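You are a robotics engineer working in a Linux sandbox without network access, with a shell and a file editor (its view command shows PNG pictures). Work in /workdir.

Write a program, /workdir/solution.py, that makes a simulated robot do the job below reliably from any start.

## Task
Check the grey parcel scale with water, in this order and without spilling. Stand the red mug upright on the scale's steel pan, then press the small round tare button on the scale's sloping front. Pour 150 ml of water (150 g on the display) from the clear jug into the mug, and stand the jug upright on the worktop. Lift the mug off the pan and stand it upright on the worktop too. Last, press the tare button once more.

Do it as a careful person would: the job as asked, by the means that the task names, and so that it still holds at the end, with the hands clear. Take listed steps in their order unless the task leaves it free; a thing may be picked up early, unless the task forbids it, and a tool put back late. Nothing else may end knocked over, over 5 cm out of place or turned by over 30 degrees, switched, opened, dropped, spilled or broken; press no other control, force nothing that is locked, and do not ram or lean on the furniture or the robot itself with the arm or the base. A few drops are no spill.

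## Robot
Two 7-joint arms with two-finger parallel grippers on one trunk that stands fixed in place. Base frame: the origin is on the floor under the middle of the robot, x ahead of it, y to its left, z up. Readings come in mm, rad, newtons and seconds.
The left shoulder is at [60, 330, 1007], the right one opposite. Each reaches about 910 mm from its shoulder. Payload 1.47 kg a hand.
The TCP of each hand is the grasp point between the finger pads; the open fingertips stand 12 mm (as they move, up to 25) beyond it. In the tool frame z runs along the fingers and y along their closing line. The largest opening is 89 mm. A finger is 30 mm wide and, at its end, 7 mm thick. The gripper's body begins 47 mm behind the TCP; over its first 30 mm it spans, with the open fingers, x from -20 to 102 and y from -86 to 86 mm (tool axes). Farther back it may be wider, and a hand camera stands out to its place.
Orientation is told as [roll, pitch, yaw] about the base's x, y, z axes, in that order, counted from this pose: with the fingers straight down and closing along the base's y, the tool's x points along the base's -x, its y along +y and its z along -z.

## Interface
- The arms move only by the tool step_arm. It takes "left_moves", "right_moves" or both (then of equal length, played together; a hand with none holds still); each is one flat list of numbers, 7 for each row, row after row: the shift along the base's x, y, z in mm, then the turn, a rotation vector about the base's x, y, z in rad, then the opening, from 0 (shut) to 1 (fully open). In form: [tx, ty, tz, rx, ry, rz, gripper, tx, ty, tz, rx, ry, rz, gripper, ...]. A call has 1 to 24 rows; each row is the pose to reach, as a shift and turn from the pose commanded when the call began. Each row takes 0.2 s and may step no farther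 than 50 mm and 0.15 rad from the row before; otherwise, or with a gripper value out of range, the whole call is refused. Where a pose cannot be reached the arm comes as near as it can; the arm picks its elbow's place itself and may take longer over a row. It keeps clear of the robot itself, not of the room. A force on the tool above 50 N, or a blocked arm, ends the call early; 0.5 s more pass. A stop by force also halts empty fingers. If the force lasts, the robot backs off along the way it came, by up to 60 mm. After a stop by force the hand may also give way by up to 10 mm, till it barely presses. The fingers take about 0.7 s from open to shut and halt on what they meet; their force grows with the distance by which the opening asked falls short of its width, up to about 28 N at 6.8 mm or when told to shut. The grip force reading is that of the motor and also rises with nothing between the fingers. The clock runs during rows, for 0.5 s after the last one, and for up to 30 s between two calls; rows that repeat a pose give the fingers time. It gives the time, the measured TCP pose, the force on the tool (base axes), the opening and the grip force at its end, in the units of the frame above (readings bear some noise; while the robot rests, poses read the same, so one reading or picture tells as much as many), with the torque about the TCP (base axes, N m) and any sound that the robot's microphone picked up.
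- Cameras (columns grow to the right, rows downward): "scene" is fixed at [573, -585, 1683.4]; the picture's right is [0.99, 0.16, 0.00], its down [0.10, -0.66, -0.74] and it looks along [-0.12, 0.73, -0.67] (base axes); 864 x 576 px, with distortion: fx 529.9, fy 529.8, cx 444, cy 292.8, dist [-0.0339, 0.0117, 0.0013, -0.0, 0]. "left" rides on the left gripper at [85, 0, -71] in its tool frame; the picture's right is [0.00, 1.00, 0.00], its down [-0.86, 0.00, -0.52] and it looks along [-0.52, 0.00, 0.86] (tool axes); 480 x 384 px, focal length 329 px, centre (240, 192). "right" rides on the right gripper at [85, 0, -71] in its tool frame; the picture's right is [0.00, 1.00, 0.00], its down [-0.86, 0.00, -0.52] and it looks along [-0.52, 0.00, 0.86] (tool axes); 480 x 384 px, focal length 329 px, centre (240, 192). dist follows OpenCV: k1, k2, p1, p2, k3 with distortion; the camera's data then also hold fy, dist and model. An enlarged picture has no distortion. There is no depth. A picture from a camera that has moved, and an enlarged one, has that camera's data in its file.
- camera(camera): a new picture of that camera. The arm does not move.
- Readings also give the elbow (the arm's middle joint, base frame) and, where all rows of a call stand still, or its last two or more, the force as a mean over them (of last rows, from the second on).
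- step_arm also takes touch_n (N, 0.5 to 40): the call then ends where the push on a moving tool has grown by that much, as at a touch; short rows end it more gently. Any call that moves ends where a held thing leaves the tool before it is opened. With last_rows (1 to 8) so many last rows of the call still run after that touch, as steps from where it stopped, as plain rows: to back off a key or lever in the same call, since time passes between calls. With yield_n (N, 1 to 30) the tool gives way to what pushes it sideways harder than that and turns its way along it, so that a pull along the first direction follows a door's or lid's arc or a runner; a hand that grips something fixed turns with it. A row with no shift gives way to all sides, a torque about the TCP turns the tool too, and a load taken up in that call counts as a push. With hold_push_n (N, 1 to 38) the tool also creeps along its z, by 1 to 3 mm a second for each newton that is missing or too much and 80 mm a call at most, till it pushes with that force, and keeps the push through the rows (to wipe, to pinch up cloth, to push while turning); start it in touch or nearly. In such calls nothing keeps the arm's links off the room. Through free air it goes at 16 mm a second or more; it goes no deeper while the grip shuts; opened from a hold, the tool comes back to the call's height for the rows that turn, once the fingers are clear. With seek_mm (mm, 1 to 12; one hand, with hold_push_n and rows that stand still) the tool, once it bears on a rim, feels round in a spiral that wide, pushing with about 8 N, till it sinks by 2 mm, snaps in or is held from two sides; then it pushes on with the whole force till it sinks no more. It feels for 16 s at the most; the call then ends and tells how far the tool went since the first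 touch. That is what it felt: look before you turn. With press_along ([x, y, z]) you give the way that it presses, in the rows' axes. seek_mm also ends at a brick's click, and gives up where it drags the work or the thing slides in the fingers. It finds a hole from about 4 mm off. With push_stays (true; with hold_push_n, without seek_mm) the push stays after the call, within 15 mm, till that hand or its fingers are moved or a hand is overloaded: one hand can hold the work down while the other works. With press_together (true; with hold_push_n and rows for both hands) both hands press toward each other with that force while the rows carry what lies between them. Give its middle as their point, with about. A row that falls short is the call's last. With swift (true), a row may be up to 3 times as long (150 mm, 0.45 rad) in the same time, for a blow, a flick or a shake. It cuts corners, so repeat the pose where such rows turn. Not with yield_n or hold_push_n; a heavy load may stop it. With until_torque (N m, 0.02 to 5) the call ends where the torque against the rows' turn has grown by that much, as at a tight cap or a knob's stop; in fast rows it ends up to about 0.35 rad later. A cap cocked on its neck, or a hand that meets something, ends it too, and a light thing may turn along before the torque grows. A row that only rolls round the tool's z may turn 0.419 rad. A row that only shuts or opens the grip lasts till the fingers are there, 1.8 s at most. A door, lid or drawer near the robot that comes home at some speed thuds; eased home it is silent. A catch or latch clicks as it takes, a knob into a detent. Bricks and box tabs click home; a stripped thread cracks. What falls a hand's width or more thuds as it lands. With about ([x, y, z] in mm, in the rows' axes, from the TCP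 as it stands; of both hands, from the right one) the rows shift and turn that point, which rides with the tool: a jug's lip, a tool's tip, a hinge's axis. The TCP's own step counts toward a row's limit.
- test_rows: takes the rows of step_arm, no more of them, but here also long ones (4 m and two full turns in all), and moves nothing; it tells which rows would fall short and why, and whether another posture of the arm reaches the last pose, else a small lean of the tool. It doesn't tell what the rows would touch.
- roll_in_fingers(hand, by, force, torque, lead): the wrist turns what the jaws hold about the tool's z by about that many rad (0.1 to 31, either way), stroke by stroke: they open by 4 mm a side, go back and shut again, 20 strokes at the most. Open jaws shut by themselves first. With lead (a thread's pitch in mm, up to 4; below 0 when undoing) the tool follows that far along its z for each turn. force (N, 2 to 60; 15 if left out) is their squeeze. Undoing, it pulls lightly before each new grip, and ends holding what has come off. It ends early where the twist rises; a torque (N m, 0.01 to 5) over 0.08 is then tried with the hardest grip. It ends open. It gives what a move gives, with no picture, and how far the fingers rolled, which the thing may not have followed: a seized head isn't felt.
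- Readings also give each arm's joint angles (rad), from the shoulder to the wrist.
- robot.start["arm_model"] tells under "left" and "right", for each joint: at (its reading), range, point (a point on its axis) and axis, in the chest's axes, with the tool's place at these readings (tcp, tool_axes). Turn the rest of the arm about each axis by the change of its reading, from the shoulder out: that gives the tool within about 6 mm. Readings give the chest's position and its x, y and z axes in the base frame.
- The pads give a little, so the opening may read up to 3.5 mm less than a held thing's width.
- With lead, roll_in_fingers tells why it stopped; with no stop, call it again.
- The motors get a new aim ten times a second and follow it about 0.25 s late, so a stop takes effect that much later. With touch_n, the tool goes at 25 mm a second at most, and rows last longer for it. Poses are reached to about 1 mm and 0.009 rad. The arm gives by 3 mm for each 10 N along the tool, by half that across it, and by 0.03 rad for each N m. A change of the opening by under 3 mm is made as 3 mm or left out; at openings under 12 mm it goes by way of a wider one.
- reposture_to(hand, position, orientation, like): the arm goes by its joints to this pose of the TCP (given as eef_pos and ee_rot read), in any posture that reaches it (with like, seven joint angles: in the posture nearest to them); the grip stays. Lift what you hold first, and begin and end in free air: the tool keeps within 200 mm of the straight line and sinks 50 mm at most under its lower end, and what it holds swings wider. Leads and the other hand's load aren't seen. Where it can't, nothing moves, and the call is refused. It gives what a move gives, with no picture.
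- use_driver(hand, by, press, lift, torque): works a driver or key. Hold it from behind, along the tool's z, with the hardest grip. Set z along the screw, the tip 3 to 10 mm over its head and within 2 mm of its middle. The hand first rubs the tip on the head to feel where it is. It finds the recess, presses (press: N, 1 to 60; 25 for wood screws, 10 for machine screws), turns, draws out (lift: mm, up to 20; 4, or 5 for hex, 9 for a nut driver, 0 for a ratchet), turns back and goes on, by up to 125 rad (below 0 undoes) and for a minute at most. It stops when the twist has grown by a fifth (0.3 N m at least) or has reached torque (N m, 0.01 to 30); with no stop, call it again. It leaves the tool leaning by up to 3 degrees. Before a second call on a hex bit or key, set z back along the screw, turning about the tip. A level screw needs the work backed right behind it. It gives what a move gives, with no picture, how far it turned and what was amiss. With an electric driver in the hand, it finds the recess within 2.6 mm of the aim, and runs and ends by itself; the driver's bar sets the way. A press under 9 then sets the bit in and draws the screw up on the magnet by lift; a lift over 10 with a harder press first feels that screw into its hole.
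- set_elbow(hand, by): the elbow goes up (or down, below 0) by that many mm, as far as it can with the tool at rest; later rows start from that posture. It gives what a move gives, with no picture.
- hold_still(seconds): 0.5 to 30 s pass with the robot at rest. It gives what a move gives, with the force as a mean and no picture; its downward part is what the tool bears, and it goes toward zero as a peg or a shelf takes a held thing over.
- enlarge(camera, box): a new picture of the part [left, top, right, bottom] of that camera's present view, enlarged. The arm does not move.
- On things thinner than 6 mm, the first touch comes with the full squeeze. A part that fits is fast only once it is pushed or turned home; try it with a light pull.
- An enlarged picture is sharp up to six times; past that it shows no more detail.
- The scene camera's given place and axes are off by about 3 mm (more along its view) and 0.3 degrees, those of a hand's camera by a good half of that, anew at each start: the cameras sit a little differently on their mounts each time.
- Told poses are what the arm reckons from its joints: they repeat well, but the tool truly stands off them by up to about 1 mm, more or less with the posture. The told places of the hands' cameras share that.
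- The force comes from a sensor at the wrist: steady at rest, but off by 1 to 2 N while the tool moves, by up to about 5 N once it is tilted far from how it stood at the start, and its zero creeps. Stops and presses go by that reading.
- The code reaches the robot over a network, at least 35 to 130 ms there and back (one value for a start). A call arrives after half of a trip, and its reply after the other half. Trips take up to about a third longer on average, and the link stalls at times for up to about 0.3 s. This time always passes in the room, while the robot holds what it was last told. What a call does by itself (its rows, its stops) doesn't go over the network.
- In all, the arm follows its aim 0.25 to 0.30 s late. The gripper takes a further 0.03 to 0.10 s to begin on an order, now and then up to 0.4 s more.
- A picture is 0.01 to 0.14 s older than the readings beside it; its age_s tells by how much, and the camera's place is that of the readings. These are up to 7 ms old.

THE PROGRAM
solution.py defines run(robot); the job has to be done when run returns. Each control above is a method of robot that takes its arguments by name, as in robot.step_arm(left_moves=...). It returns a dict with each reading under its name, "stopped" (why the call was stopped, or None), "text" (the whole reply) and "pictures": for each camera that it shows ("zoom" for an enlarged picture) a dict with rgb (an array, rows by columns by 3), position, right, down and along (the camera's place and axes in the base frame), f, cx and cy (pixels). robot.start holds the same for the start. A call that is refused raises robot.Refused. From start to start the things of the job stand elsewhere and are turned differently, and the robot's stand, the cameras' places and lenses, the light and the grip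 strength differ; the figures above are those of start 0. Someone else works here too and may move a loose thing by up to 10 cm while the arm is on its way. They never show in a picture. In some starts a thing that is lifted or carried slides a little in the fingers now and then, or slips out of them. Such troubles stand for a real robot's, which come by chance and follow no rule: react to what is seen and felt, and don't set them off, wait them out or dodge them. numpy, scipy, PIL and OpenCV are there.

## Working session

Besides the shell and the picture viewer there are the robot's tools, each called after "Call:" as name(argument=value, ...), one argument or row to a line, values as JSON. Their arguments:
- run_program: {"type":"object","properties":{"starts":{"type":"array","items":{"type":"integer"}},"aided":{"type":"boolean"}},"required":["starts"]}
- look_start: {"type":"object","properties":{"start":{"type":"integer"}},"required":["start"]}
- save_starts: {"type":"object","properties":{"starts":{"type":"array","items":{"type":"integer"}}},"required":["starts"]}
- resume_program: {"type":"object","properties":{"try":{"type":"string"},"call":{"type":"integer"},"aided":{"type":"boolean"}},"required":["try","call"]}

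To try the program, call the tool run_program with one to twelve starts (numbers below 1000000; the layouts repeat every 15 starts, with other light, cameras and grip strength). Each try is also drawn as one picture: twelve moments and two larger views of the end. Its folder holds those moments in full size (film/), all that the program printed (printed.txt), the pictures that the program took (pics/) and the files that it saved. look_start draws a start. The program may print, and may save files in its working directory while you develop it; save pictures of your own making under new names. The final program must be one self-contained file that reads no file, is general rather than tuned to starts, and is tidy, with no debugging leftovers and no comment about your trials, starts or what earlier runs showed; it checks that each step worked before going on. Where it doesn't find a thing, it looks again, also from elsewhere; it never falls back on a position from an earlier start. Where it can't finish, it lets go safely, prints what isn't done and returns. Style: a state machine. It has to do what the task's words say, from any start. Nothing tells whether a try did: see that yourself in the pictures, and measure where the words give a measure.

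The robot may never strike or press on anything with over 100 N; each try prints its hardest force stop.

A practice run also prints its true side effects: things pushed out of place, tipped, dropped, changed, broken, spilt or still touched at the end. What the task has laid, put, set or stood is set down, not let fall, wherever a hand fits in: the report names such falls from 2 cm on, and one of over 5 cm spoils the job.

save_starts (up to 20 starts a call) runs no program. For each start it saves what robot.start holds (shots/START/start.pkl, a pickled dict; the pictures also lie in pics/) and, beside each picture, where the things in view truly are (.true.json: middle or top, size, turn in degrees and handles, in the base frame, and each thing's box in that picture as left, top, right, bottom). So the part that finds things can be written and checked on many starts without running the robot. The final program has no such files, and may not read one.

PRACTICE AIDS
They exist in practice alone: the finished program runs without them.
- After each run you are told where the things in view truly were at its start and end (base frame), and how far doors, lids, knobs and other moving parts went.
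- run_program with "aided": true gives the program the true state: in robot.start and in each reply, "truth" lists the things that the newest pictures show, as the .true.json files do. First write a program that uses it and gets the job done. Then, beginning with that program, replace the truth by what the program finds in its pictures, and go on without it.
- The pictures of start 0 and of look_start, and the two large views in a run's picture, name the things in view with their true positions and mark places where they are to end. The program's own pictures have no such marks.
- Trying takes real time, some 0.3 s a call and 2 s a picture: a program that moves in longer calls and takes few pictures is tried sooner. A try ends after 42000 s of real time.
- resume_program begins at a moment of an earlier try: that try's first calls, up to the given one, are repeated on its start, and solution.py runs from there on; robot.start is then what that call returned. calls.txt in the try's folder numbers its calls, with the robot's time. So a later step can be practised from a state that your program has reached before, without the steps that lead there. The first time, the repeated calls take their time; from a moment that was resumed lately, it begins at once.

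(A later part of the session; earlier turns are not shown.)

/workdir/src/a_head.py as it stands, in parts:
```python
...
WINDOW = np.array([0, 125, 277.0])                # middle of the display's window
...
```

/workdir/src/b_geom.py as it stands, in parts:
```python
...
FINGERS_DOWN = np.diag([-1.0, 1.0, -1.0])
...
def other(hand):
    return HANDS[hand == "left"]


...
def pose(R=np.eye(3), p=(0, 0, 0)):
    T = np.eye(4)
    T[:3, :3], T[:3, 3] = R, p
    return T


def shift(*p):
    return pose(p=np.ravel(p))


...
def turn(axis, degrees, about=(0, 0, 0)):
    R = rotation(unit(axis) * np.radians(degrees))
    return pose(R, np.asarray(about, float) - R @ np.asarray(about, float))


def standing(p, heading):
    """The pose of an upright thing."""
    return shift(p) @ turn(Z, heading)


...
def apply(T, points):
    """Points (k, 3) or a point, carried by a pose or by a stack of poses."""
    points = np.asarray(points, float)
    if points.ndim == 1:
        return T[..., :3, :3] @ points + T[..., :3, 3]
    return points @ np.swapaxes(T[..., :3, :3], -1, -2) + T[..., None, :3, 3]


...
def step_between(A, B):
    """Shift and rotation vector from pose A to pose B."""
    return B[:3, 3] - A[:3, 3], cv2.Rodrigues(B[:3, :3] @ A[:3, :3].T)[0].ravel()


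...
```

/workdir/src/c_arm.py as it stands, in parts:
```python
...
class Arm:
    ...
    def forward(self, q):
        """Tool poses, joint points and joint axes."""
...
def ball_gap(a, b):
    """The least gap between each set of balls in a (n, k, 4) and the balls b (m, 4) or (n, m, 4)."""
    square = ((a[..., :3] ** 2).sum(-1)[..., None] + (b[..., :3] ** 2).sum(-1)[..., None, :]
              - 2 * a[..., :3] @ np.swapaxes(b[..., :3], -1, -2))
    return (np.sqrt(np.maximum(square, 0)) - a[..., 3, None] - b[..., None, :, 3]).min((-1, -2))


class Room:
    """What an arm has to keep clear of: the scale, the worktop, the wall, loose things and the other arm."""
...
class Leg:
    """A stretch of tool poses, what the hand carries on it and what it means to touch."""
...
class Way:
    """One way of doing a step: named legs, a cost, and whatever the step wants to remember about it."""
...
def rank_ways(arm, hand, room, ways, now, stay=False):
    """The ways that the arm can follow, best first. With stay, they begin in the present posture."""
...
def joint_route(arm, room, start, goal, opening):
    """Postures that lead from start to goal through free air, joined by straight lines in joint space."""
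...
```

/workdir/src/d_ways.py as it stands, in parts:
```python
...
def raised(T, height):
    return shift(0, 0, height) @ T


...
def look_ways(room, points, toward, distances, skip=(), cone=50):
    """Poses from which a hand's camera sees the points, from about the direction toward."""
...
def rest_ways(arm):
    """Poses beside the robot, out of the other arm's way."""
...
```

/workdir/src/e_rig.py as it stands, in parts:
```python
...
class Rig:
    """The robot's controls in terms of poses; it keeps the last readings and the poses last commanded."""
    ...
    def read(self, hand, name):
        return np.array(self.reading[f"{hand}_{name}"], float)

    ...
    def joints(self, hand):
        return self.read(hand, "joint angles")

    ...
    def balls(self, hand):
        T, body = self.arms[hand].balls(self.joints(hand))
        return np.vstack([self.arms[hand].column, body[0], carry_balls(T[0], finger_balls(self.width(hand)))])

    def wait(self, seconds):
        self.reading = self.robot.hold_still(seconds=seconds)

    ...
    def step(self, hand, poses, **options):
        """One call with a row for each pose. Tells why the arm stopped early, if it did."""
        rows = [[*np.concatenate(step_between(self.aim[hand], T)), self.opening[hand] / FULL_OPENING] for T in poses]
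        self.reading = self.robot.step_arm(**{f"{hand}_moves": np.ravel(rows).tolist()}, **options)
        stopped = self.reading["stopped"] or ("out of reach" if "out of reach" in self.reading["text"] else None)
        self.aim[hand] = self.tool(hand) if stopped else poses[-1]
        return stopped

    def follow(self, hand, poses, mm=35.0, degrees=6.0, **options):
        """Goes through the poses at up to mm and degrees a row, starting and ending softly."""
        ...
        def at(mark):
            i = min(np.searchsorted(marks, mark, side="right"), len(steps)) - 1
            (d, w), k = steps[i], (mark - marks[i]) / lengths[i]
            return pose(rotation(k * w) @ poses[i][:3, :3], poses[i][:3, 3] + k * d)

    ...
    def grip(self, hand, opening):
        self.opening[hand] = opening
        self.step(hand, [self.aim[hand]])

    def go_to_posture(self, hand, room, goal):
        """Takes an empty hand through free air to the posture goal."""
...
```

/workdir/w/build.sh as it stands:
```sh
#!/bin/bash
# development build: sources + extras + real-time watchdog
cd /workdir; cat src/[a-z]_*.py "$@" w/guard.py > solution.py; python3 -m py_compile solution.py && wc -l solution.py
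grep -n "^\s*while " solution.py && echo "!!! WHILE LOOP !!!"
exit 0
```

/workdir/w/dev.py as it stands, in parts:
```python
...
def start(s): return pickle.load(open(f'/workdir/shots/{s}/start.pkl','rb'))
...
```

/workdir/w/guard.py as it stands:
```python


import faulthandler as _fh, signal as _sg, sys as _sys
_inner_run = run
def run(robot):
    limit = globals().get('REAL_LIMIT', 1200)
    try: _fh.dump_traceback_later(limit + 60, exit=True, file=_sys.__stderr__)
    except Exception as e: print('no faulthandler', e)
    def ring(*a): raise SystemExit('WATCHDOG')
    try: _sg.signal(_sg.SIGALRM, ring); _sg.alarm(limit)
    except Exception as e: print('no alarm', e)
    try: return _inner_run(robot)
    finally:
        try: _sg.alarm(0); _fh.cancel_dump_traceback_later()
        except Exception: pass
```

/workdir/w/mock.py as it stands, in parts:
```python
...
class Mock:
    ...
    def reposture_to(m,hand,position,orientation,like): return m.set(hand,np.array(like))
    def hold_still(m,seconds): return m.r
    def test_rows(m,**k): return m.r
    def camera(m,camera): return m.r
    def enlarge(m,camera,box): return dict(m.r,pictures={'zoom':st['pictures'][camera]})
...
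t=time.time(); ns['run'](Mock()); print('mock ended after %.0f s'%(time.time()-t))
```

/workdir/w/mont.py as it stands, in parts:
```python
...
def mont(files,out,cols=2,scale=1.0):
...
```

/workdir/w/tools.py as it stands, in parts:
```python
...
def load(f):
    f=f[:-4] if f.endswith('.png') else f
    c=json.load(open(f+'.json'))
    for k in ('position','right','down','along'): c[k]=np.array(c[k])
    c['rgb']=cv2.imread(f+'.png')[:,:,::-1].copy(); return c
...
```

```bash
cd /workdir/runs/013_start1; ls -l --time-style=full-iso -tr . pics | awk '{print substr($7,1,8),$9}' | grep -v json | tail -75 | tr '\n' ';'; echo; cat calls.txt | tr '\n' ';'; cd /workdir; python3 - <<'EOF'
import pickle,glob,sys,cv2
sys.path.insert(0,'w'); from mont import mont
fs=sorted(glob.glob('runs/013_start1/*disp_*.pkl')); ims=[]
for f in fs:
    im=cv2.resize(pickle.load(open(f,'rb'))['rgb'][:,:,::-1].copy(),(240,192),interpolation=cv2.INTER_AREA); cv2.putText(im,f.split('/')[-1],(2,14),0,.5,(0,255,255)); ims.append(im)
mont(ims,'w/a.png',8)
EOF
```

```text
 ; ;00:00:00 108_zoom.png;00:00:00 106_zoom.png;00:00:00 104_zoom.png;00:00:00 102_zoom.png;00:00:00 099_zoom.png;00:00:00 097_zoom.png;00:00:00 095_zoom.png;00:00:00 093_zoom.png;00:00:00 090_zoom.png;00:00:00 088_zoom.png;00:00:00 086_zoom.png;00:00:00 084_zoom.png;00:00:00 082_zoom.png;00:00:00 079_zoom.png;00:00:00 077_right.png;00:00:00 074_scene.png;00:00:00 073_left.png;00:00:00 071_scene.png;00:00:00 070_left.png;00:00:00 068_scene.png;00:00:00 067_left.png;00:00:00 062_scene.png;00:00:00 061_left.png;00:00:00 057_left.png;00:00:00 053_left.png;00:00:00 049_left.png;00:00:00 042_zoom.png;00:00:00 040_zoom.png;00:00:00 039_left.png;00:00:00 034_left.png;00:00:00 029_left.png; ; ; ;00:00:00 film.png;00:00:00 calls.txt;04:56:15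 solution.py;04:57:15 button_left.pkl;04:57:28 pressed_left.pkl;04:57:29 sdisp_pressed.pkl;04:57:34 sdisp_tared.pkl;04:57:48 jugpre_left.pkl;04:57:55 jugnear_left.pkl;04:58:02 jugat_left.pkl;04:58:15 lifted_left.pkl;04:58:16 lifted_scene.pkl;04:58:41 carried_left.pkl;04:58:42 carried_scene.pkl;04:58:50 t55_left.pkl;04:58:51 t55_scene.pkl;04:58:58 t61_left.pkl;04:58:59 t61_scene.pkl;04:59:08 watch2_right.pkl;04:59:10 disp_63_3.pkl;04:59:12 disp_64_3.pkl;04:59:14 disp_65_3.pkl;04:59:17 disp_66_3.pkl;04:59:39 disp_67_3.pkl;05:01:00 disp_68_0.pkl;05:02:18 disp_68_1.pkl;05:03:37 disp_68_2.pkl;05:06:22 disp_68_3.pkl;05:07:19 disp_69_0.pkl;05:08:30 disp_69_1.pkl;05:09:41 disp_69_2.pkl;05:12:20 disp_69_3.pkl;05:13:16 pics;05:13:16 disp_70_0.pkl;05:13:48 printed.txt;05:20:08 film;
1 1.8 s reposture_to;2 3.5 s reposture_to;3 7.1 s reposture_to;4 8.6 s reposture_to;5 9.4 s step_arm;6 9.4 s camera;7 9.5 s test_rows;8 11.8 s step_arm;9 13.3 s hold_still;10 13.4 s camera;11 15.9 s step_arm;12 15.9 s camera;13 17.5 s step_arm;14 19.3 s step_arm;15 20.3 s hold_still;16 20.4 s camera;17 24.4 s step_arm;18 26.0 s step_arm;19 28.5 s step_arm;20 29.5 s hold_still;21 30.5 s step_arm;22 32.7 s step_arm;23 32.8 s camera;24 34.4 s reposture_to;25 35.7 s reposture_to;26 36.5 s step_arm;27 36.6 s camera;28 38.0 s step_arm;29 39.8 s step_arm;30 43.4 s step_arm;31 43.5 s camera;32 43.5 s enlarge;33 45.5 s step_arm;34 45.6 s enlarge;35 47.6 s step_arm;36 49.1 s reposture_to;37 50.8 s reposture_to;38 52.2 s reposture_to;39 54.0 s reposture_to;40 54.1 s camera;41 57.1 s step_arm;42 58.6 s hold_still;43 58.7 s camera;44 61.4 s step_arm;45 62.6 s step_arm;46 62.7 s camera;47 67.7 s step_arm;48 68.7 s hold_still;49 68.8 s camera;50 68.9 s camera;51 74.9 s step_arm;52 80.1 s step_arm;53 80.2 s camera;54 80.2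 s camera;55 83.5 s step_arm;56 83.5 s camera;57 83.6 s camera;58 86.4 s step_arm;59 86.5 s camera;60 86.5 s camera;61 88.5 s reposture_to;62 90.1 s reposture_to;63 90.1 s camera;64 90.9 s step_arm;65 91.0 s enlarge;66 91.8 s step_arm;67 91.9 s enlarge;68 92.7 s step_arm;69 92.7 s enlarge;70 93.5 s step_arm;71 93.7 s enlarge;72 94.7 s step_arm;73 94.8 s enlarge;74 95.8 s step_arm;75 95.9 s enlarge;76 96.9 s hold_still;77 97.0 s enlarge;78 98.0 s hold_still;79 98.1 s enlarge;80 100.7 s hold_still;81 100.7 s enlarge;82 101.5 s step_arm;83 101.6 s enlarge;84 102.7 s hold_still;85 102.7 s enlarge;86 103.8 s hold_still;87 103.8 s enlarge;88 106.4 s hold_still;89 106.5 s enlarge;90 107.3 s step_arm;91 107.3 s enlarge;92 108.4 s hold_still;
```

View /workdir/w/a.png

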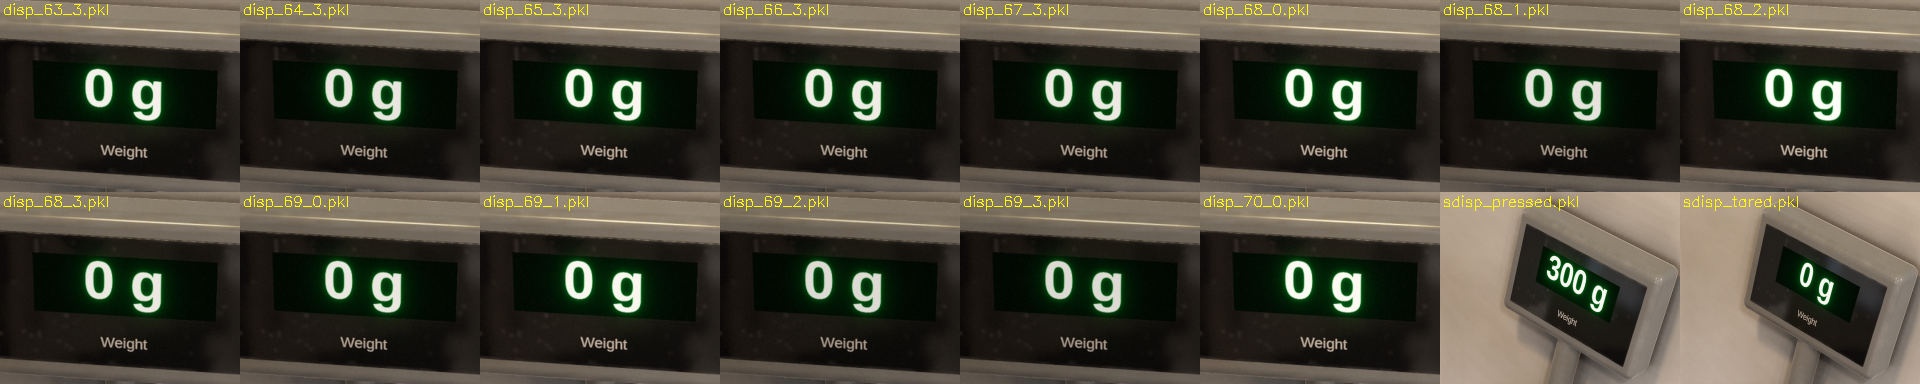

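```bash
cd /workdir && ls runs/013_start1/film; python3 - <<'EOF'
import pickle,glob,sys,cv2
sys.path.insert(0,'w'); from mont import mont
L=lambda n: pickle.load(open(f'runs/013_start1/{n}.pkl','rb'))['rgb'][:,:,::-1].copy()
f=sorted(glob.glob('runs/013_start1/film/*.png'))
big=lambda im: cv2.resize(im,(720,576),interpolation=cv2.INTER_CUBIC)
mont([L('lifted_scene'),L('t61_scene'),cv2.imread(f[-1]),cv2.resize(L('watch2_right'),(720,576))],'w/a.png',2)
EOF
```

```text
00_0s.png
01_13s.png
02_24s.png
03_36s.png
04_49s.png
05_63s.png
06_69s.png
07_80s.png
08_84s.png
09_92s.png
10_103s.png
11_108s.png
```

View /workdir/w/a.png

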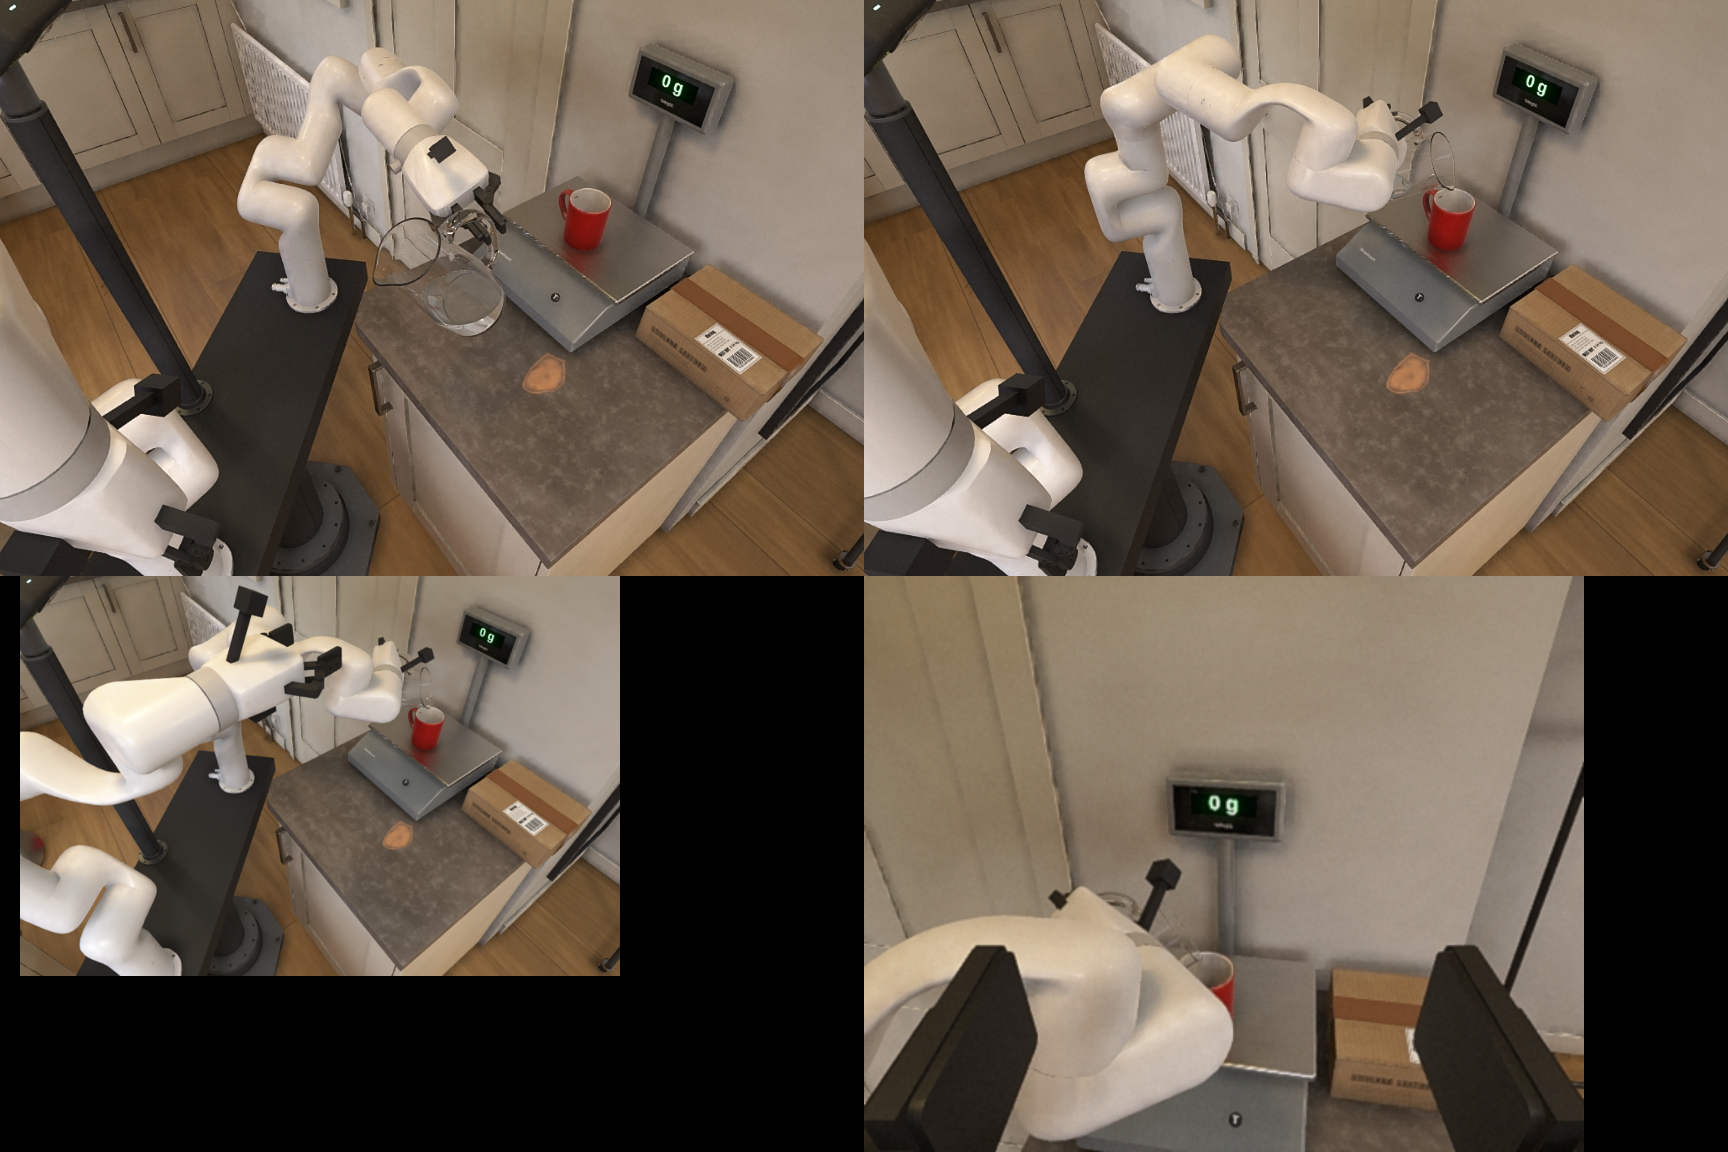

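```bash
cd /workdir && fc-list 2>/dev/null | head; python3 -c "
import PIL,cv2,scipy,numpy; from PIL import features,ImageFont; print(PIL.__version__,cv2.__version__,scipy.__version__,numpy.__version__,features.check('freetype2')); print(ImageFont.load_default(30))
try:
    import matplotlib; print(matplotlib.__file__)
except Exception as e: print(e)"; python3 - <<'EOF'
import pickle,numpy as np
p=pickle.load(open('/workdir/runs/013_start1/disp_69_0.pkl','rb')); print({k:(v if k!='rgb' else v.shape) for k,v in p.items()})
p=pickle.load(open('/workdir/runs/013_start1/t61_scene.pkl','rb')); print({k:(v if k not in('rgb','truth','tool') else 0) for k,v in p.items()})
EOF
cat runs/013_start1/pics/077_right.json; ls runs/013_start1/pics | head -20
```

```text
12.3.0 4.12.0 1.16.1 2.3.5 True
<PIL.ImageFont.FreeTypeFont object at 0x7f453790c1a0>
No module named 'matplotlib'
{'position': array([ 378.7, -131.7, 1573.2]), 'right': array([ 0.8061, -0.5918,  0.0025]), 'down': array([-0.2832, -0.3897, -0.8763]), 'along': array([ 0.5196,  0.7057, -0.4817]), 'f': 2747.4, 'cx': 252.5, 'cy': 517.6, 'age_s': 0.031, 'rgb': (384, 480, 3), 'S': array([[ 7.07106781e-01,  7.07106781e-01,  0.00000000e+00,
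         6.99000000e+02],
       [-7.07106781e-01,  7.07106781e-01,  0.00000000e+00,
         3.41000000e+02],
       [ 0.00000000e+00,  0.00000000e+00,  1.00000000e+00,
         1.01500000e+03],
       [ 0.00000000e+00,  0.00000000e+00,  0.00000000e+00,
         1.00000000e+00]]), 't': 101.5}
{'position': array([ 524.8, -572.7, 1764.7]), 'right': array([0.9898, 0.1427, 0.    ]), 'down': array([ 0.1042, -0.7227, -0.6832]), 'along': array([-0.0975,  0.6762, -0.7302]), 'f': 565.6, 'cx': 444.0, 'cy': 292.8, 'fy': 565.6, 'dist': array([-0.0339,  0.0117,  0.0013, -0.    ,  0.    ]), 'model': 'radial', 'age_s': 0.05, 'rgb': 0, 'truth': 0, 'tool': 0}
{"position": [378.5, -131.6, 1573.2], "right": [0.8063, -0.5915, 0.0009], "down": [-0.2841, -0.3887, -0.8765], "along": [0.5188, 0.7064, -0.4815], "f": 329.1, "cx": 240.0, "cy": 192.0, "age_s": 0.043}029_left.json
029_left.png
034_left.json
034_left.png
039_left.json
039_left.png
040_zoom.json
040_zoom.png
042_zoom.json
042_zoom.png
049_left.json
049_left.png
053_left.json
053_left.png
057_left.json
057_left.png
061_left.json
061_left.png
062_scene.json
062_scene.png
```

```bash
cd /workdir && cat > w/e5.py <<'EOF'
import pickle
REAL_LIMIT=400
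def pix(c,P):
    P=np.atleast_2d(P)-c['position']; z=P@c['along']; return np.column_stack([c['f']*(P@c['right'])/z+c['cx'],c['f']*(P@c['down'])/z+c['cy']])
def run(robot):
    np.set_printoptions(precision=2,suppress=True,linewidth=220)
    rig=Rig(robot); T={t['name']:t for t in robot.start['truth']}; L,R='left','right'
    p=T['parcel scale pan']; S=standing(p['top'],p['yaw']); W=apply(S,WINDOW)
    j=T['water jug']; things={'jug':standing(np.array(j['centre'])-24*apply(turn(Z,j['yaw']),X)-[0,0,105],j['yaw'])}
    room=lambda h:Room(S,910,things,rig.balls(other(h))+[0,0,0,45*(h=='right')])
    best=lambda h,ways:rank_ways(rig.arms[h],h,room(h),ways,rig.joints(h))[0]
    rig.go_to_posture(R,room(R),best(R,rest_ways(rig.arms[R])).posture)
    ways=[Way({'enter':Leg([shift(apply(S,[-90,-50,70]))@turn(Z,a)@pose(FINGERS_DOWN)])}) for a in range(0,360,30)]
    w=best(L,ways); rig.go_to_posture(L,room(L),w.posture); rig.grip(L,0); top=rig.aim[L]
    rig.go_to_posture(R,room(R),best(R,look_ways(room(R),[W],-S[:3,1],(600,750),('display','post','scale','wall'))).posture); rig.wait(0.5)
    c=robot.camera(camera=R)['pictures'][R]
    def display(tag):
        uv=pix(c,W)[0]; h=c['f']*75/np.linalg.norm(W-c['position'])
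        r=robot.enlarge(camera=R,box=[int(uv[0]-h),int(uv[1]-h*.8),int(uv[0]+h),int(uv[1]+h*.8)])
        pickle.dump(dict(r['pictures']['zoom'],S=S),open(f'disp_{tag}.pkl','wb')); return r
    rig.follow(L,[raised(top,-38)]); print(rig.follow(L,[raised(top,-55)],mm=2,touch_n=3)); at=rig.aim[L]; print(at[2,3]-1015,[k for k in display('00_0') if k!='truth'])
    for i,d in enumerate((0.5,1.3,0.9,2.1,1.7,2.9,2.4,3.6,0.3,1.1,1.9,2.6)):
        rig.step(L,[raised(at,-d)]); print(d,rig.reading['time'],rig.read(L,'contact_force'))
        for k in range(2): display(f'{i+1:02d}_{k}')
    rig.step(L,[raised(at,25)]); t=rig.reading['time']
    for k in range(8): r=display(f'20_{k}'); print(r['text'][:300].replace('\n',' | '))
    print(t,robot.hold_still(seconds=0.5)['time'])
EOF
w/build.sh w/e5.py; cd /tmp/mock && timeout 250 python3 /workdir/w/mock.py 0 | tail -3 | cut -c1-200
```

```text
743 solution.py

21.0 21.0
mock ended after 1 s
```

Call:
run_program(
  starts=[0,12],
  aided=true,
)

```text
start 0: the program crashed; ended at 9 s after 6 calls; force stops 0; side effects: none; picture: runs/014_start0/film.png
truly, at the start (base frame, mm): mug middle [538.0, 36.0, 957.0], turned -92.0 degrees; parcel scale pan top [626.0, 414.0, 1015.0], turned -45.0 degrees; parcel scale tare button middle [553.0, 255.0, 974.0], slid to -0.0 (shut 0.0, open 2.0); water jug middle [367.0, 162.0, 1015.0], turned 165.0 degrees; short worktop top [679.0, 155.0, 910.0], turned 45.0 degrees; parcel scale middle [612.0, 399.0, 1120.0], turned -45.0 degrees
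truly, at the end (base frame, mm): mug middle [538.0, 36.0, 957.0], turned -92.0 degrees; parcel scale pan top [626.0, 414.0, 1015.0], turned -45.0 degrees; parcel scale tare button middle [553.0, 255.0, 974.0], slid to -0.0 (shut 0.0, open 2.0); water jug middle [367.0, 162.0, 1015.0], turned 165.0 degrees; short worktop top [679.0, 155.0, 910.0], turned 45.0 degrees; parcel scale middle [612.0, 399.0, 1120.0], turned -45.0 degrees; parcel middle [865.0, 217.0, 955.0], turned -45.0 degrees
truly, parts that move: parcel scale tare button slides from 0 (shut) to 2 (open) mm: -0 at the start, -0 to -0 on the way, -0 at the end
Traceback (most recent call last):
  File "solution.py", line 693, in go_to_posture
    self.reading = self.robot.reposture_to(hand=hand, position=T[:3, 3].tolist(),
                   ~~~~~~~~~~~~~~~~~~~~~~~^^^^^^^^^^^^^^^^^^^^^^^^^^^^^^^^^^^^^^^
Refused: it found no way there; nothing moved

During handling of the above exception, another exception occurred:

Traceback (most recent call last):
  File "solution.py", line 740, in run
    try: return _inner_run(robot)
                ~~~~~~~~~~^^^^^^^
  File "solution.py", line 716, in run
    rig.go_to_posture(R,room(R),best(R,look_ways(room(R),[W],-S[:3,1],(600,750),('display','post','scale','wall'))).posture); rig.wait(0.5)
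    ~~~~~~~~~~~~~~~~~^^^^^^^^^^^^^^^^^^^^^^^^^^^^^^^^^^^^^^^^^^^^^^^^^^^^^^^^^^^^^^^^^^^^^^^^^^^^^^^^^^^^^^^^^^^^^^^^^^^^^^^
  File "solution.py", line 696, in go_to_posture
    raise Trouble(f"the {hand} arm can't change its posture: {refusal}")
<run_path>.Trouble: the right arm can't change its posture: it found no way there; nothing moved

start 12: the program crashed; ended at 9 s after 5 calls; force stops 0; side effects: none; picture: runs/014_start12/film.png
truly, at the start (base frame, mm): mug middle [609.0, -90.0, 957.0], turned 109.0 degrees; parcel scale pan top [730.0, 239.0, 1015.0], turned -45.0 degrees; parcel scale tare button middle [657.0, 81.0, 974.0], slid to -0.0 (shut 0.0, open 2.0); water jug middle [412.0, 97.0, 1015.0], turned -132.0 degrees
truly, at the end (base frame, mm): mug middle [609.0, -90.0, 957.0], turned 109.0 degrees; parcel scale pan top [730.0, 239.0, 1015.0], turned -45.0 degrees; parcel scale tare button middle [657.0, 81.0, 974.0], slid to -0.0 (shut 0.0, open 2.0); water jug middle [412.0, 97.0, 1015.0], turned -132.0 degrees; parcel scale middle [716.0, 225.0, 1120.0], turned -45.0 degrees; parcel middle [969.0, 42.0, 955.0], turned -45.0 degrees
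truly, parts that move: parcel scale tare button slides from 0 (shut) to 2 (open) mm: -0 at the start, -0 to -0 on the way, -0 at the end
Traceback (most recent call last):
  File "solution.py", line 693, in go_to_posture
    self.reading = self.robot.reposture_to(hand=hand, position=T[:3, 3].tolist(),
                   ~~~~~~~~~~~~~~~~~~~~~~~^^^^^^^^^^^^^^^^^^^^^^^^^^^^^^^^^^^^^^^
Refused: it found no way there; nothing moved

During handling of the above exception, another exception occurred:

Traceback (most recent call last):
  File "solution.py", line 740, in run
    try: return _inner_run(robot)
                ~~~~~~~~~~^^^^^^^
  File "solution.py", line 716, in run
    rig.go_to_posture(R,room(R),best(R,look_ways(room(R),[W],-S[:3,1],(600,750),('display','post','scale','wall'))).posture); rig.wait(0.5)
    ~~~~~~~~~~~~~~~~~^^^^^^^^^^^^^^^^^^^^^^^^^^^^^^^^^^^^^^^^^^^^^^^^^^^^^^^^^^^^^^^^^^^^^^^^^^^^^^^^^^^^^^^^^^^^^^^^^^^^^^^
  File "solution.py", line 696, in go_to_posture
    raise Trouble(f"the {hand} arm can't change its posture: {refusal}")
<run_path>.Trouble: the right arm can't change its posture: it found no way there; nothing moved
```

```bash
cd /workdir; for d in runs/014*; do ls -l --time-style=full-iso -tr $d | awk '{print substr($7,1,8),$9}' | sed -n '4,6p;$p' | tr '\n' ';'; echo; done; python3 - <<'EOF'
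import pickle,glob,sys,cv2
sys.path.insert(0,'w'); from mont import mont
fs=sorted(glob.glob('runs/014_*/disp_*.pkl')); ims=[]
for f in fs:
    im=cv2.resize(pickle.load(open(f,'rb'))['rgb'][80:300,40:440,::-1].copy(),(160,88),interpolation=cv2.INTER_AREA); cv2.putText(im,f.split('/')[-1][5:-4],(2,10),0,.4,(0,255,255)); ims.append(im)
mont(ims,'w/a.png',11)
EOF
```

```text
05:24:21 solution.py;05:24:21 pics;05:24:32 printed.txt;05:24:38 film;
05:24:20 solution.py;05:24:21 pics;05:24:31 printed.txt;05:24:37 film;Traceback (most recent call last):
  File "<stdin>", line 6, in <module>
  File "/workdir/w/mont.py", line 4, in mont
    h=max(i.shape[0] for i in ims);w=max(i.shape[1] for i in ims)
ValueError: max() iterable argument is empty
```

View /workdir/w/a.png

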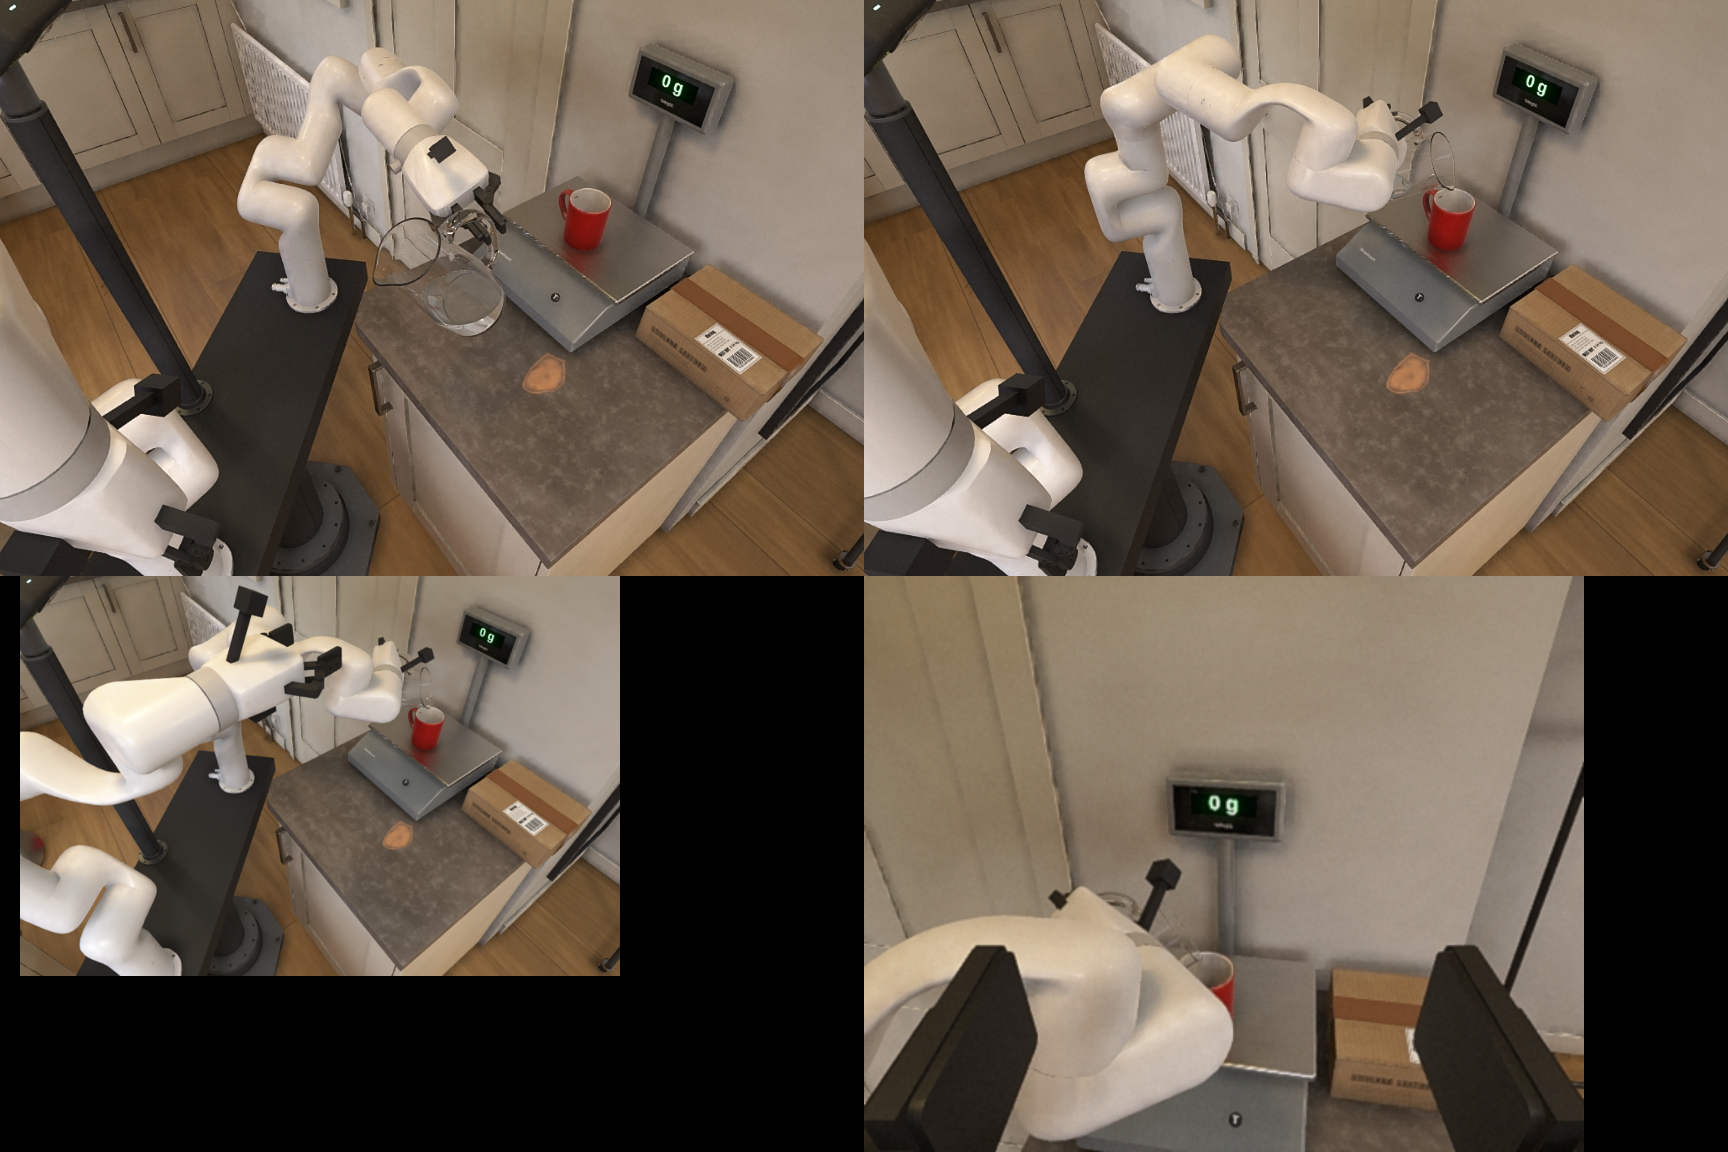

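```bash
cd /workdir && python3 - <<'EOF'
s=open('w/e5.py').read()
s=s.replace("""    rig.go_to_posture(R,room(R),best(R,look_ways(room(R),[W],-S[:3,1],(600,750),('display','post','scale','wall'))).posture); rig.wait(0.5)
""","""    w=best(R,look_ways(room(R),[W],-S[:3,1],(600,750),('display','post','scale','wall'))); arm=rig.arms[R]
    for corner in joint_route(arm,room(R),rig.joints(R),w.posture,89):
        q0=rig.joints(R); print('from',q0,'to',corner)
        for q in np.linspace(q0,corner,5)[1:]:
            P=arm.forward(q)[0][0]; ang=Rotation.from_matrix(P[:3,:3]@FINGERS_DOWN).as_euler('xyz')
            print(' want',q,P[:3,3],ang,'elbow',arm.forward(q)[1][0,3],'gap to left',ball_gap(arm.balls(q)[1],rig.balls(L)))
            print('   test:',robot.test_rows(right_moves=[*np.concatenate(step_between(rig.aim[R],P)),1])['text'][:300])
            try:
                rig.reading=robot.reposture_to(hand=R,position=P[:3,3].tolist(),orientation=ang.tolist(),like=q.tolist()); rig.aim[R]=P; print('   reposture ',rig.joints(R))
            except robot.Refused as e:
                print('   refused',e); print('   step',rig.follow(R,arm.forward(np.linspace(rig.joints(R),q,6))[0][1:]),rig.joints(R))
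    rig.wait(0.5)
""")
open('w/e5.py','w').write(s)
EOF
w/build.sh w/e5.py; cd /tmp/mock && timeout 250 python3 /workdir/w/mock.py 0 | tail -1 | cut -c1-200
```

```text
754 solution.py
mock ended after 1 s
```

Call:
run_program(
  starts=[0,12],
  aided=true,
)

```text
start 0: the program ran to its end; ended at 37 s after 63 calls; force stops 0; side effects: none; picture: runs/015_start0/film.png
truly, at the start (base frame, mm): mug middle [538.0, 36.0, 957.0], turned -92.0 degrees; parcel scale pan top [626.0, 414.0, 1015.0], turned -45.0 degrees; parcel scale tare button middle [553.0, 255.0, 974.0], slid to -0.0 (shut 0.0, open 2.0); water jug middle [367.0, 162.0, 1015.0], turned 165.0 degrees; short worktop top [679.0, 155.0, 910.0], turned 45.0 degrees; parcel scale middle [612.0, 399.0, 1120.0], turned -45.0 degrees
truly, at the end (base frame, mm): mug middle [538.0, 36.0, 957.0], turned -92.0 degrees; parcel scale pan top [626.0, 414.0, 1015.0], turned -45.0 degrees; parcel scale tare button middle [553.0, 255.0, 974.0], slid to -0.0 (shut 0.0, open 2.0); water jug middle [367.0, 162.0, 1015.0], turned 165.0 degrees; short worktop top [679.0, 155.0, 910.0], turned 45.0 degrees; parcel scale middle [612.0, 399.0, 1120.0], turned -45.0 degrees; parcel middle [865.0, 217.0, 955.0], turned -45.0 degrees
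truly, parts that move: parcel scale tare button slides from 0 (shut) to 2 (open) mm: -0 at the start, -0 to -0 on the way, -0 at the end
from [-0.53 -0.47 -0.    1.47  0.    2.15 -2.11] to [-0.35 -0.08  0.69  1.92  2.13  1.08 -2.08]
 want [-0.49 -0.38  0.17  1.58  0.53  1.88 -2.1 ] [ 402.44 -290.59 1274.63] [ 0.3   0.33 -1.14] elbow [  11.85 -294.21 1298.55] gap to left [476.49]
   test: every row is in reach
   reposture  [-0.52 -0.38  0.19  1.58  0.54  1.89 -2.11]
 want [-0.44 -0.28  0.34  1.69  1.06  1.62 -2.09] [ 469.67 -128.03 1295.45] [ 0.73  0.71 -0.77] elbow [  38.47 -300.1  1302.37] gap to left [481.82]
   test: every row is in reach
   reposture  [-0.48 -0.28  0.37  1.69  1.07  1.62 -2.09]
 want [-0.4  -0.18  0.52  1.8   1.6   1.35 -2.08] [ 511.58  -24.27 1329.51] [ 1.39  1.11 -0.27] elbow [  64.1  -303.49 1303.45] gap to left [457.89]
   test: every row is in reach
   reposture  [-0.33 -0.17  0.46  1.8   1.58  1.34 -2.08]
 want [-0.35 -0.08  0.69  1.92  2.13  1.08 -2.08] [ 559.17   24.67 1313.63] [3.14 1.29 1.26] elbow [  88.33 -304.73 1302.23] gap to left [394.58]
   test: every row is in reach
   reposture  [-0.21 -0.07  0.56  1.91  2.12  1.07 -2.09]
stopped in row 8 (left hand): the force on the tool changed by as much as was asked; the commanded pose now lies on the row's line, as far along as the tool got
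24.59999999999991 ['stopped', 'text', '5.82 times; it has an f, cx and cy of its own', 'pictures']
0.5 21.0 [-0.2  0.1  0.3]
1.3 22.1 [-0.7  0.   2.5]
0.9 23.2 [-0.3  0.4  2.9]
2.1 24.4 [-1.4  0.3  4.7]
1.7 25.5 [-1.6  0.4  4.3]
2.9 26.7 [-2.   0.6  6.5]
2.4 27.9 [-1.8  0.6  6.8]
3.6 29.0 [-2.6  0.6  8.6]
0.3 30.1 [-0.3  0.3  2.8]
1.1 31.3 [-0.5  0.3  2.9]
1.9 32.6 [-1.3  0.3  4.8]
2.6 33.7 [-2.1  0.5  6.8]
5.82 times; it has an f, cx and cy of its own
5.82 times; it has an f, cx and cy of its own
5.82 times; it has an f, cx and cy of its own
5.82 times; it has an f, cx and cy of its own
5.82 times; it has an f, cx and cy of its own
5.82 times; it has an f, cx and cy of its own
5.82 times; it has an f, cx and cy of its own
5.82 times; it has an f, cx and cy of its own
34.9 37.1

start 12: the program ran to its end; ended at 33 s after 63 calls; force stops 0; side effects: none; picture: runs/015_start12/film.png
truly, at the start (base frame, mm): mug middle [609.0, -90.0, 957.0], turned 109.0 degrees; parcel scale pan top [730.0, 239.0, 1015.0], turned -45.0 degrees; parcel scale tare button middle [657.0, 81.0, 974.0], slid to -0.0 (shut 0.0, open 2.0); water jug middle [412.0, 97.0, 1015.0], turned -132.0 degrees
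truly, at the end (base frame, mm): mug middle [609.0, -90.0, 957.0], turned 109.0 degrees; parcel scale pan top [730.0, 239.0, 1015.0], turned -45.0 degrees; parcel scale tare button middle [657.0, 81.0, 974.0], slid to -0.0 (shut 0.0, open 2.0); water jug middle [412.0, 97.0, 1015.0], turned -132.0 degrees; parcel scale middle [716.0, 225.0, 1120.0], turned -45.0 degrees; parcel middle [969.0, 42.0, 955.0], turned -45.0 degrees
truly, parts that move: parcel scale tare button slides from 0 (shut) to 2 (open) mm: -0 at the start, -0 to -0 on the way, -0 at the end
from [ 0.01 -0.51 -0.26  1.46 -0.15  2.17 -1.87] to [-0.02  0.2  -0.06  1.64  1.92  1.42 -1.9 ]
 want [ 0.01 -0.33 -0.21  1.51  0.36  1.98 -1.88] [ 375.75 -316.49 1275.86] [ 0.14  0.38 -1.28] elbow [  13.25 -340.95 1300.67] gap to left [440.27]
   test: every row is in reach
   reposture  [ 0.03 -0.33 -0.23  1.51  0.36  1.98 -1.87]
 want [-0.   -0.15 -0.16  1.55  0.88  1.8  -1.88] [ 463.44 -199.38 1286.9 ] [ 0.41  0.82 -1.05] elbow [  66.12 -338.15 1304.37] gap to left [396.23]
   test: every row is in reach
   reposture  [ 0.03 -0.15 -0.18  1.54  0.87  1.8  -1.88]
 want [-0.01  0.02 -0.11  1.59  1.4   1.61 -1.89] [ 554.35 -139.12 1315.02] [ 1.    1.26 -0.62] elbow [ 118.72 -336.04 1298.6 ] gap to left [377.01]
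   test: every row is in reach
   reposture  [ 0.07  0.03 -0.18  1.59  1.4   1.62 -1.89]
 want [-0.02  0.2  -0.06  1.64  1.92  1.42 -1.9 ] [ 663.17 -150.33 1313.63] [-3.14  1.29  1.26] elbow [ 169.37 -334.61 1283.62] gap to left [370.12]
   test: every row is in reach
   refused it found no way there; nothing moved
   step None [ 0.06  0.2  -0.14  1.64  1.93  1.44 -1.89]
stopped in row 8 (left hand): the force on the tool changed by as much as was asked; the commanded pose now lies on the row's line, as far along as the tool got
24.09999999999991 ['stopped', 'text', '5.82 times; it has an f, cx and cy of its own', 'pictures']
0.5 18.5 [0.  0.2 0.2]
1.3 19.5 [0.3 0.2 2.1]
0.9 20.5 [0.4 0.2 2.7]
2.1 21.6 [-0.3  0.4  4.2]
1.7 22.6 [-0.5  0.1  4. ]
2.9 23.6 [-0.9  0.1  5.4]
2.4 24.6 [-0.9  0.1  5.5]
3.6 25.9 [-1.1  0.4  6.9]
0.3 26.9 [0.5 0.3 1.2]
1.1 28.0 [-0.2  0.1  2.3]
1.9 29.0 [-0.5  0.3  4. ]
2.6 30.1 [-1.   0.1  5.3]
5.82 times; it has an f, cx and cy of its own
5.82 times; it has an f, cx and cy of its own
5.82 times; it has an f, cx and cy of its own
5.82 times; it has an f, cx and cy of its own
5.82 times; it has an f, cx and cy of its own
5.82 times; it has an f, cx and cy of its own
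5.82 times; it has an f, cx and cy of its own
5.82 times; it has an f, cx and cy of its own
31.2 33.1
```

```bash
cd /workdir; for d in runs/015*; do head -14 $d/printed.txt | cut -c1-200; done; python3 - <<'EOF'
import pickle,glob,sys,cv2
sys.path.insert(0,'w'); from mont import mont
fs=sorted(glob.glob('runs/015_*/disp_*.pkl')); ims=[]
for f in fs:
    im=cv2.resize(pickle.load(open(f,'rb'))['rgb'][80:300,40:440,::-1].copy(),(160,88),interpolation=cv2.INTER_AREA); cv2.putText(im,f.split('/')[-1][5:-4],(2,10),0,.4,(0,255,255)); ims.append(im)
mont(ims,'w/a.png',11)
EOF
```

```text
from [-0.53 -0.47 -0.    1.47  0.    2.15 -2.11] to [-0.35 -0.08  0.69  1.92  2.13  1.08 -2.08]
 want [-0.49 -0.38  0.17  1.58  0.53  1.88 -2.1 ] [ 402.44 -290.59 1274.63] [ 0.3   0.33 -1.14] elbow [  11.85 -294.21 1298.55] gap to left [476.49]
   test: every row is in reach
   reposture  [-0.52 -0.38  0.19  1.58  0.54  1.89 -2.11]
 want [-0.44 -0.28  0.34  1.69  1.06  1.62 -2.09] [ 469.67 -128.03 1295.45] [ 0.73  0.71 -0.77] elbow [  38.47 -300.1  1302.37] gap to left [481.82]
   test: every row is in reach
   reposture  [-0.48 -0.28  0.37  1.69  1.07  1.62 -2.09]
 want [-0.4  -0.18  0.52  1.8   1.6   1.35 -2.08] [ 511.58  -24.27 1329.51] [ 1.39  1.11 -0.27] elbow [  64.1  -303.49 1303.45] gap to left [457.89]
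   test: every row is in reach
   reposture  [-0.33 -0.17  0.46  1.8   1.58  1.34 -2.08]
 want [-0.35 -0.08  0.69  1.92  2.13  1.08 -2.08] [ 559.17   24.67 1313.63] [3.14 1.29 1.26] elbow [  88.33 -304.73 1302.23] gap to left [394.58]
   test: every row is in reach
   reposture  [-0.21 -0.07  0.56  1.91  2.12  1.07 -2.09]
stopped in row 8 (left hand): the force on the tool changed by as much as was asked; the commanded pose now lies on the row's line, as far along as the tool got
from [ 0.01 -0.51 -0.26  1.46 -0.15  2.17 -1.87] to [-0.02  0.2  -0.06  1.64  1.92  1.42 -1.9 ]
 want [ 0.01 -0.33 -0.21  1.51  0.36  1.98 -1.88] [ 375.75 -316.49 1275.86] [ 0.14  0.38 -1.28] elbow [  13.25 -340.95 1300.67] gap to left [440.27]
   test: every row is in reach
   reposture  [ 0.03 -0.33 -0.23  1.51  0.36  1.98 -1.87]
 want [-0.   -0.15 -0.16  1.55  0.88  1.8  -1.88] [ 463.44 -199.38 1286.9 ] [ 0.41  0.82 -1.05] elbow [  66.12 -338.15 1304.37] gap to left [396.23]
   test: every row is in reach
   reposture  [ 0.03 -0.15 -0.18  1.54  0.87  1.8  -1.88]
 want [-0.01  0.02 -0.11  1.59  1.4   1.61 -1.89] [ 554.35 -139.12 1315.02] [ 1.    1.26 -0.62] elbow [ 118.72 -336.04 1298.6 ] gap to left [377.01]
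   test: every row is in reach
   reposture  [ 0.07  0.03 -0.18  1.59  1.4   1.62 -1.89]
 want [-0.02  0.2  -0.06  1.64  1.92  1.42 -1.9 ] [ 663.17 -150.33 1313.63] [-3.14  1.29  1.26] elbow [ 169.37 -334.61 1283.62] gap to left [370.12]
   test: every row is in reach
   refused it found no way there; nothing moved
   step None [ 0.06  0.2  -0.14  1.64  1.93  1.44 -1.89]
```

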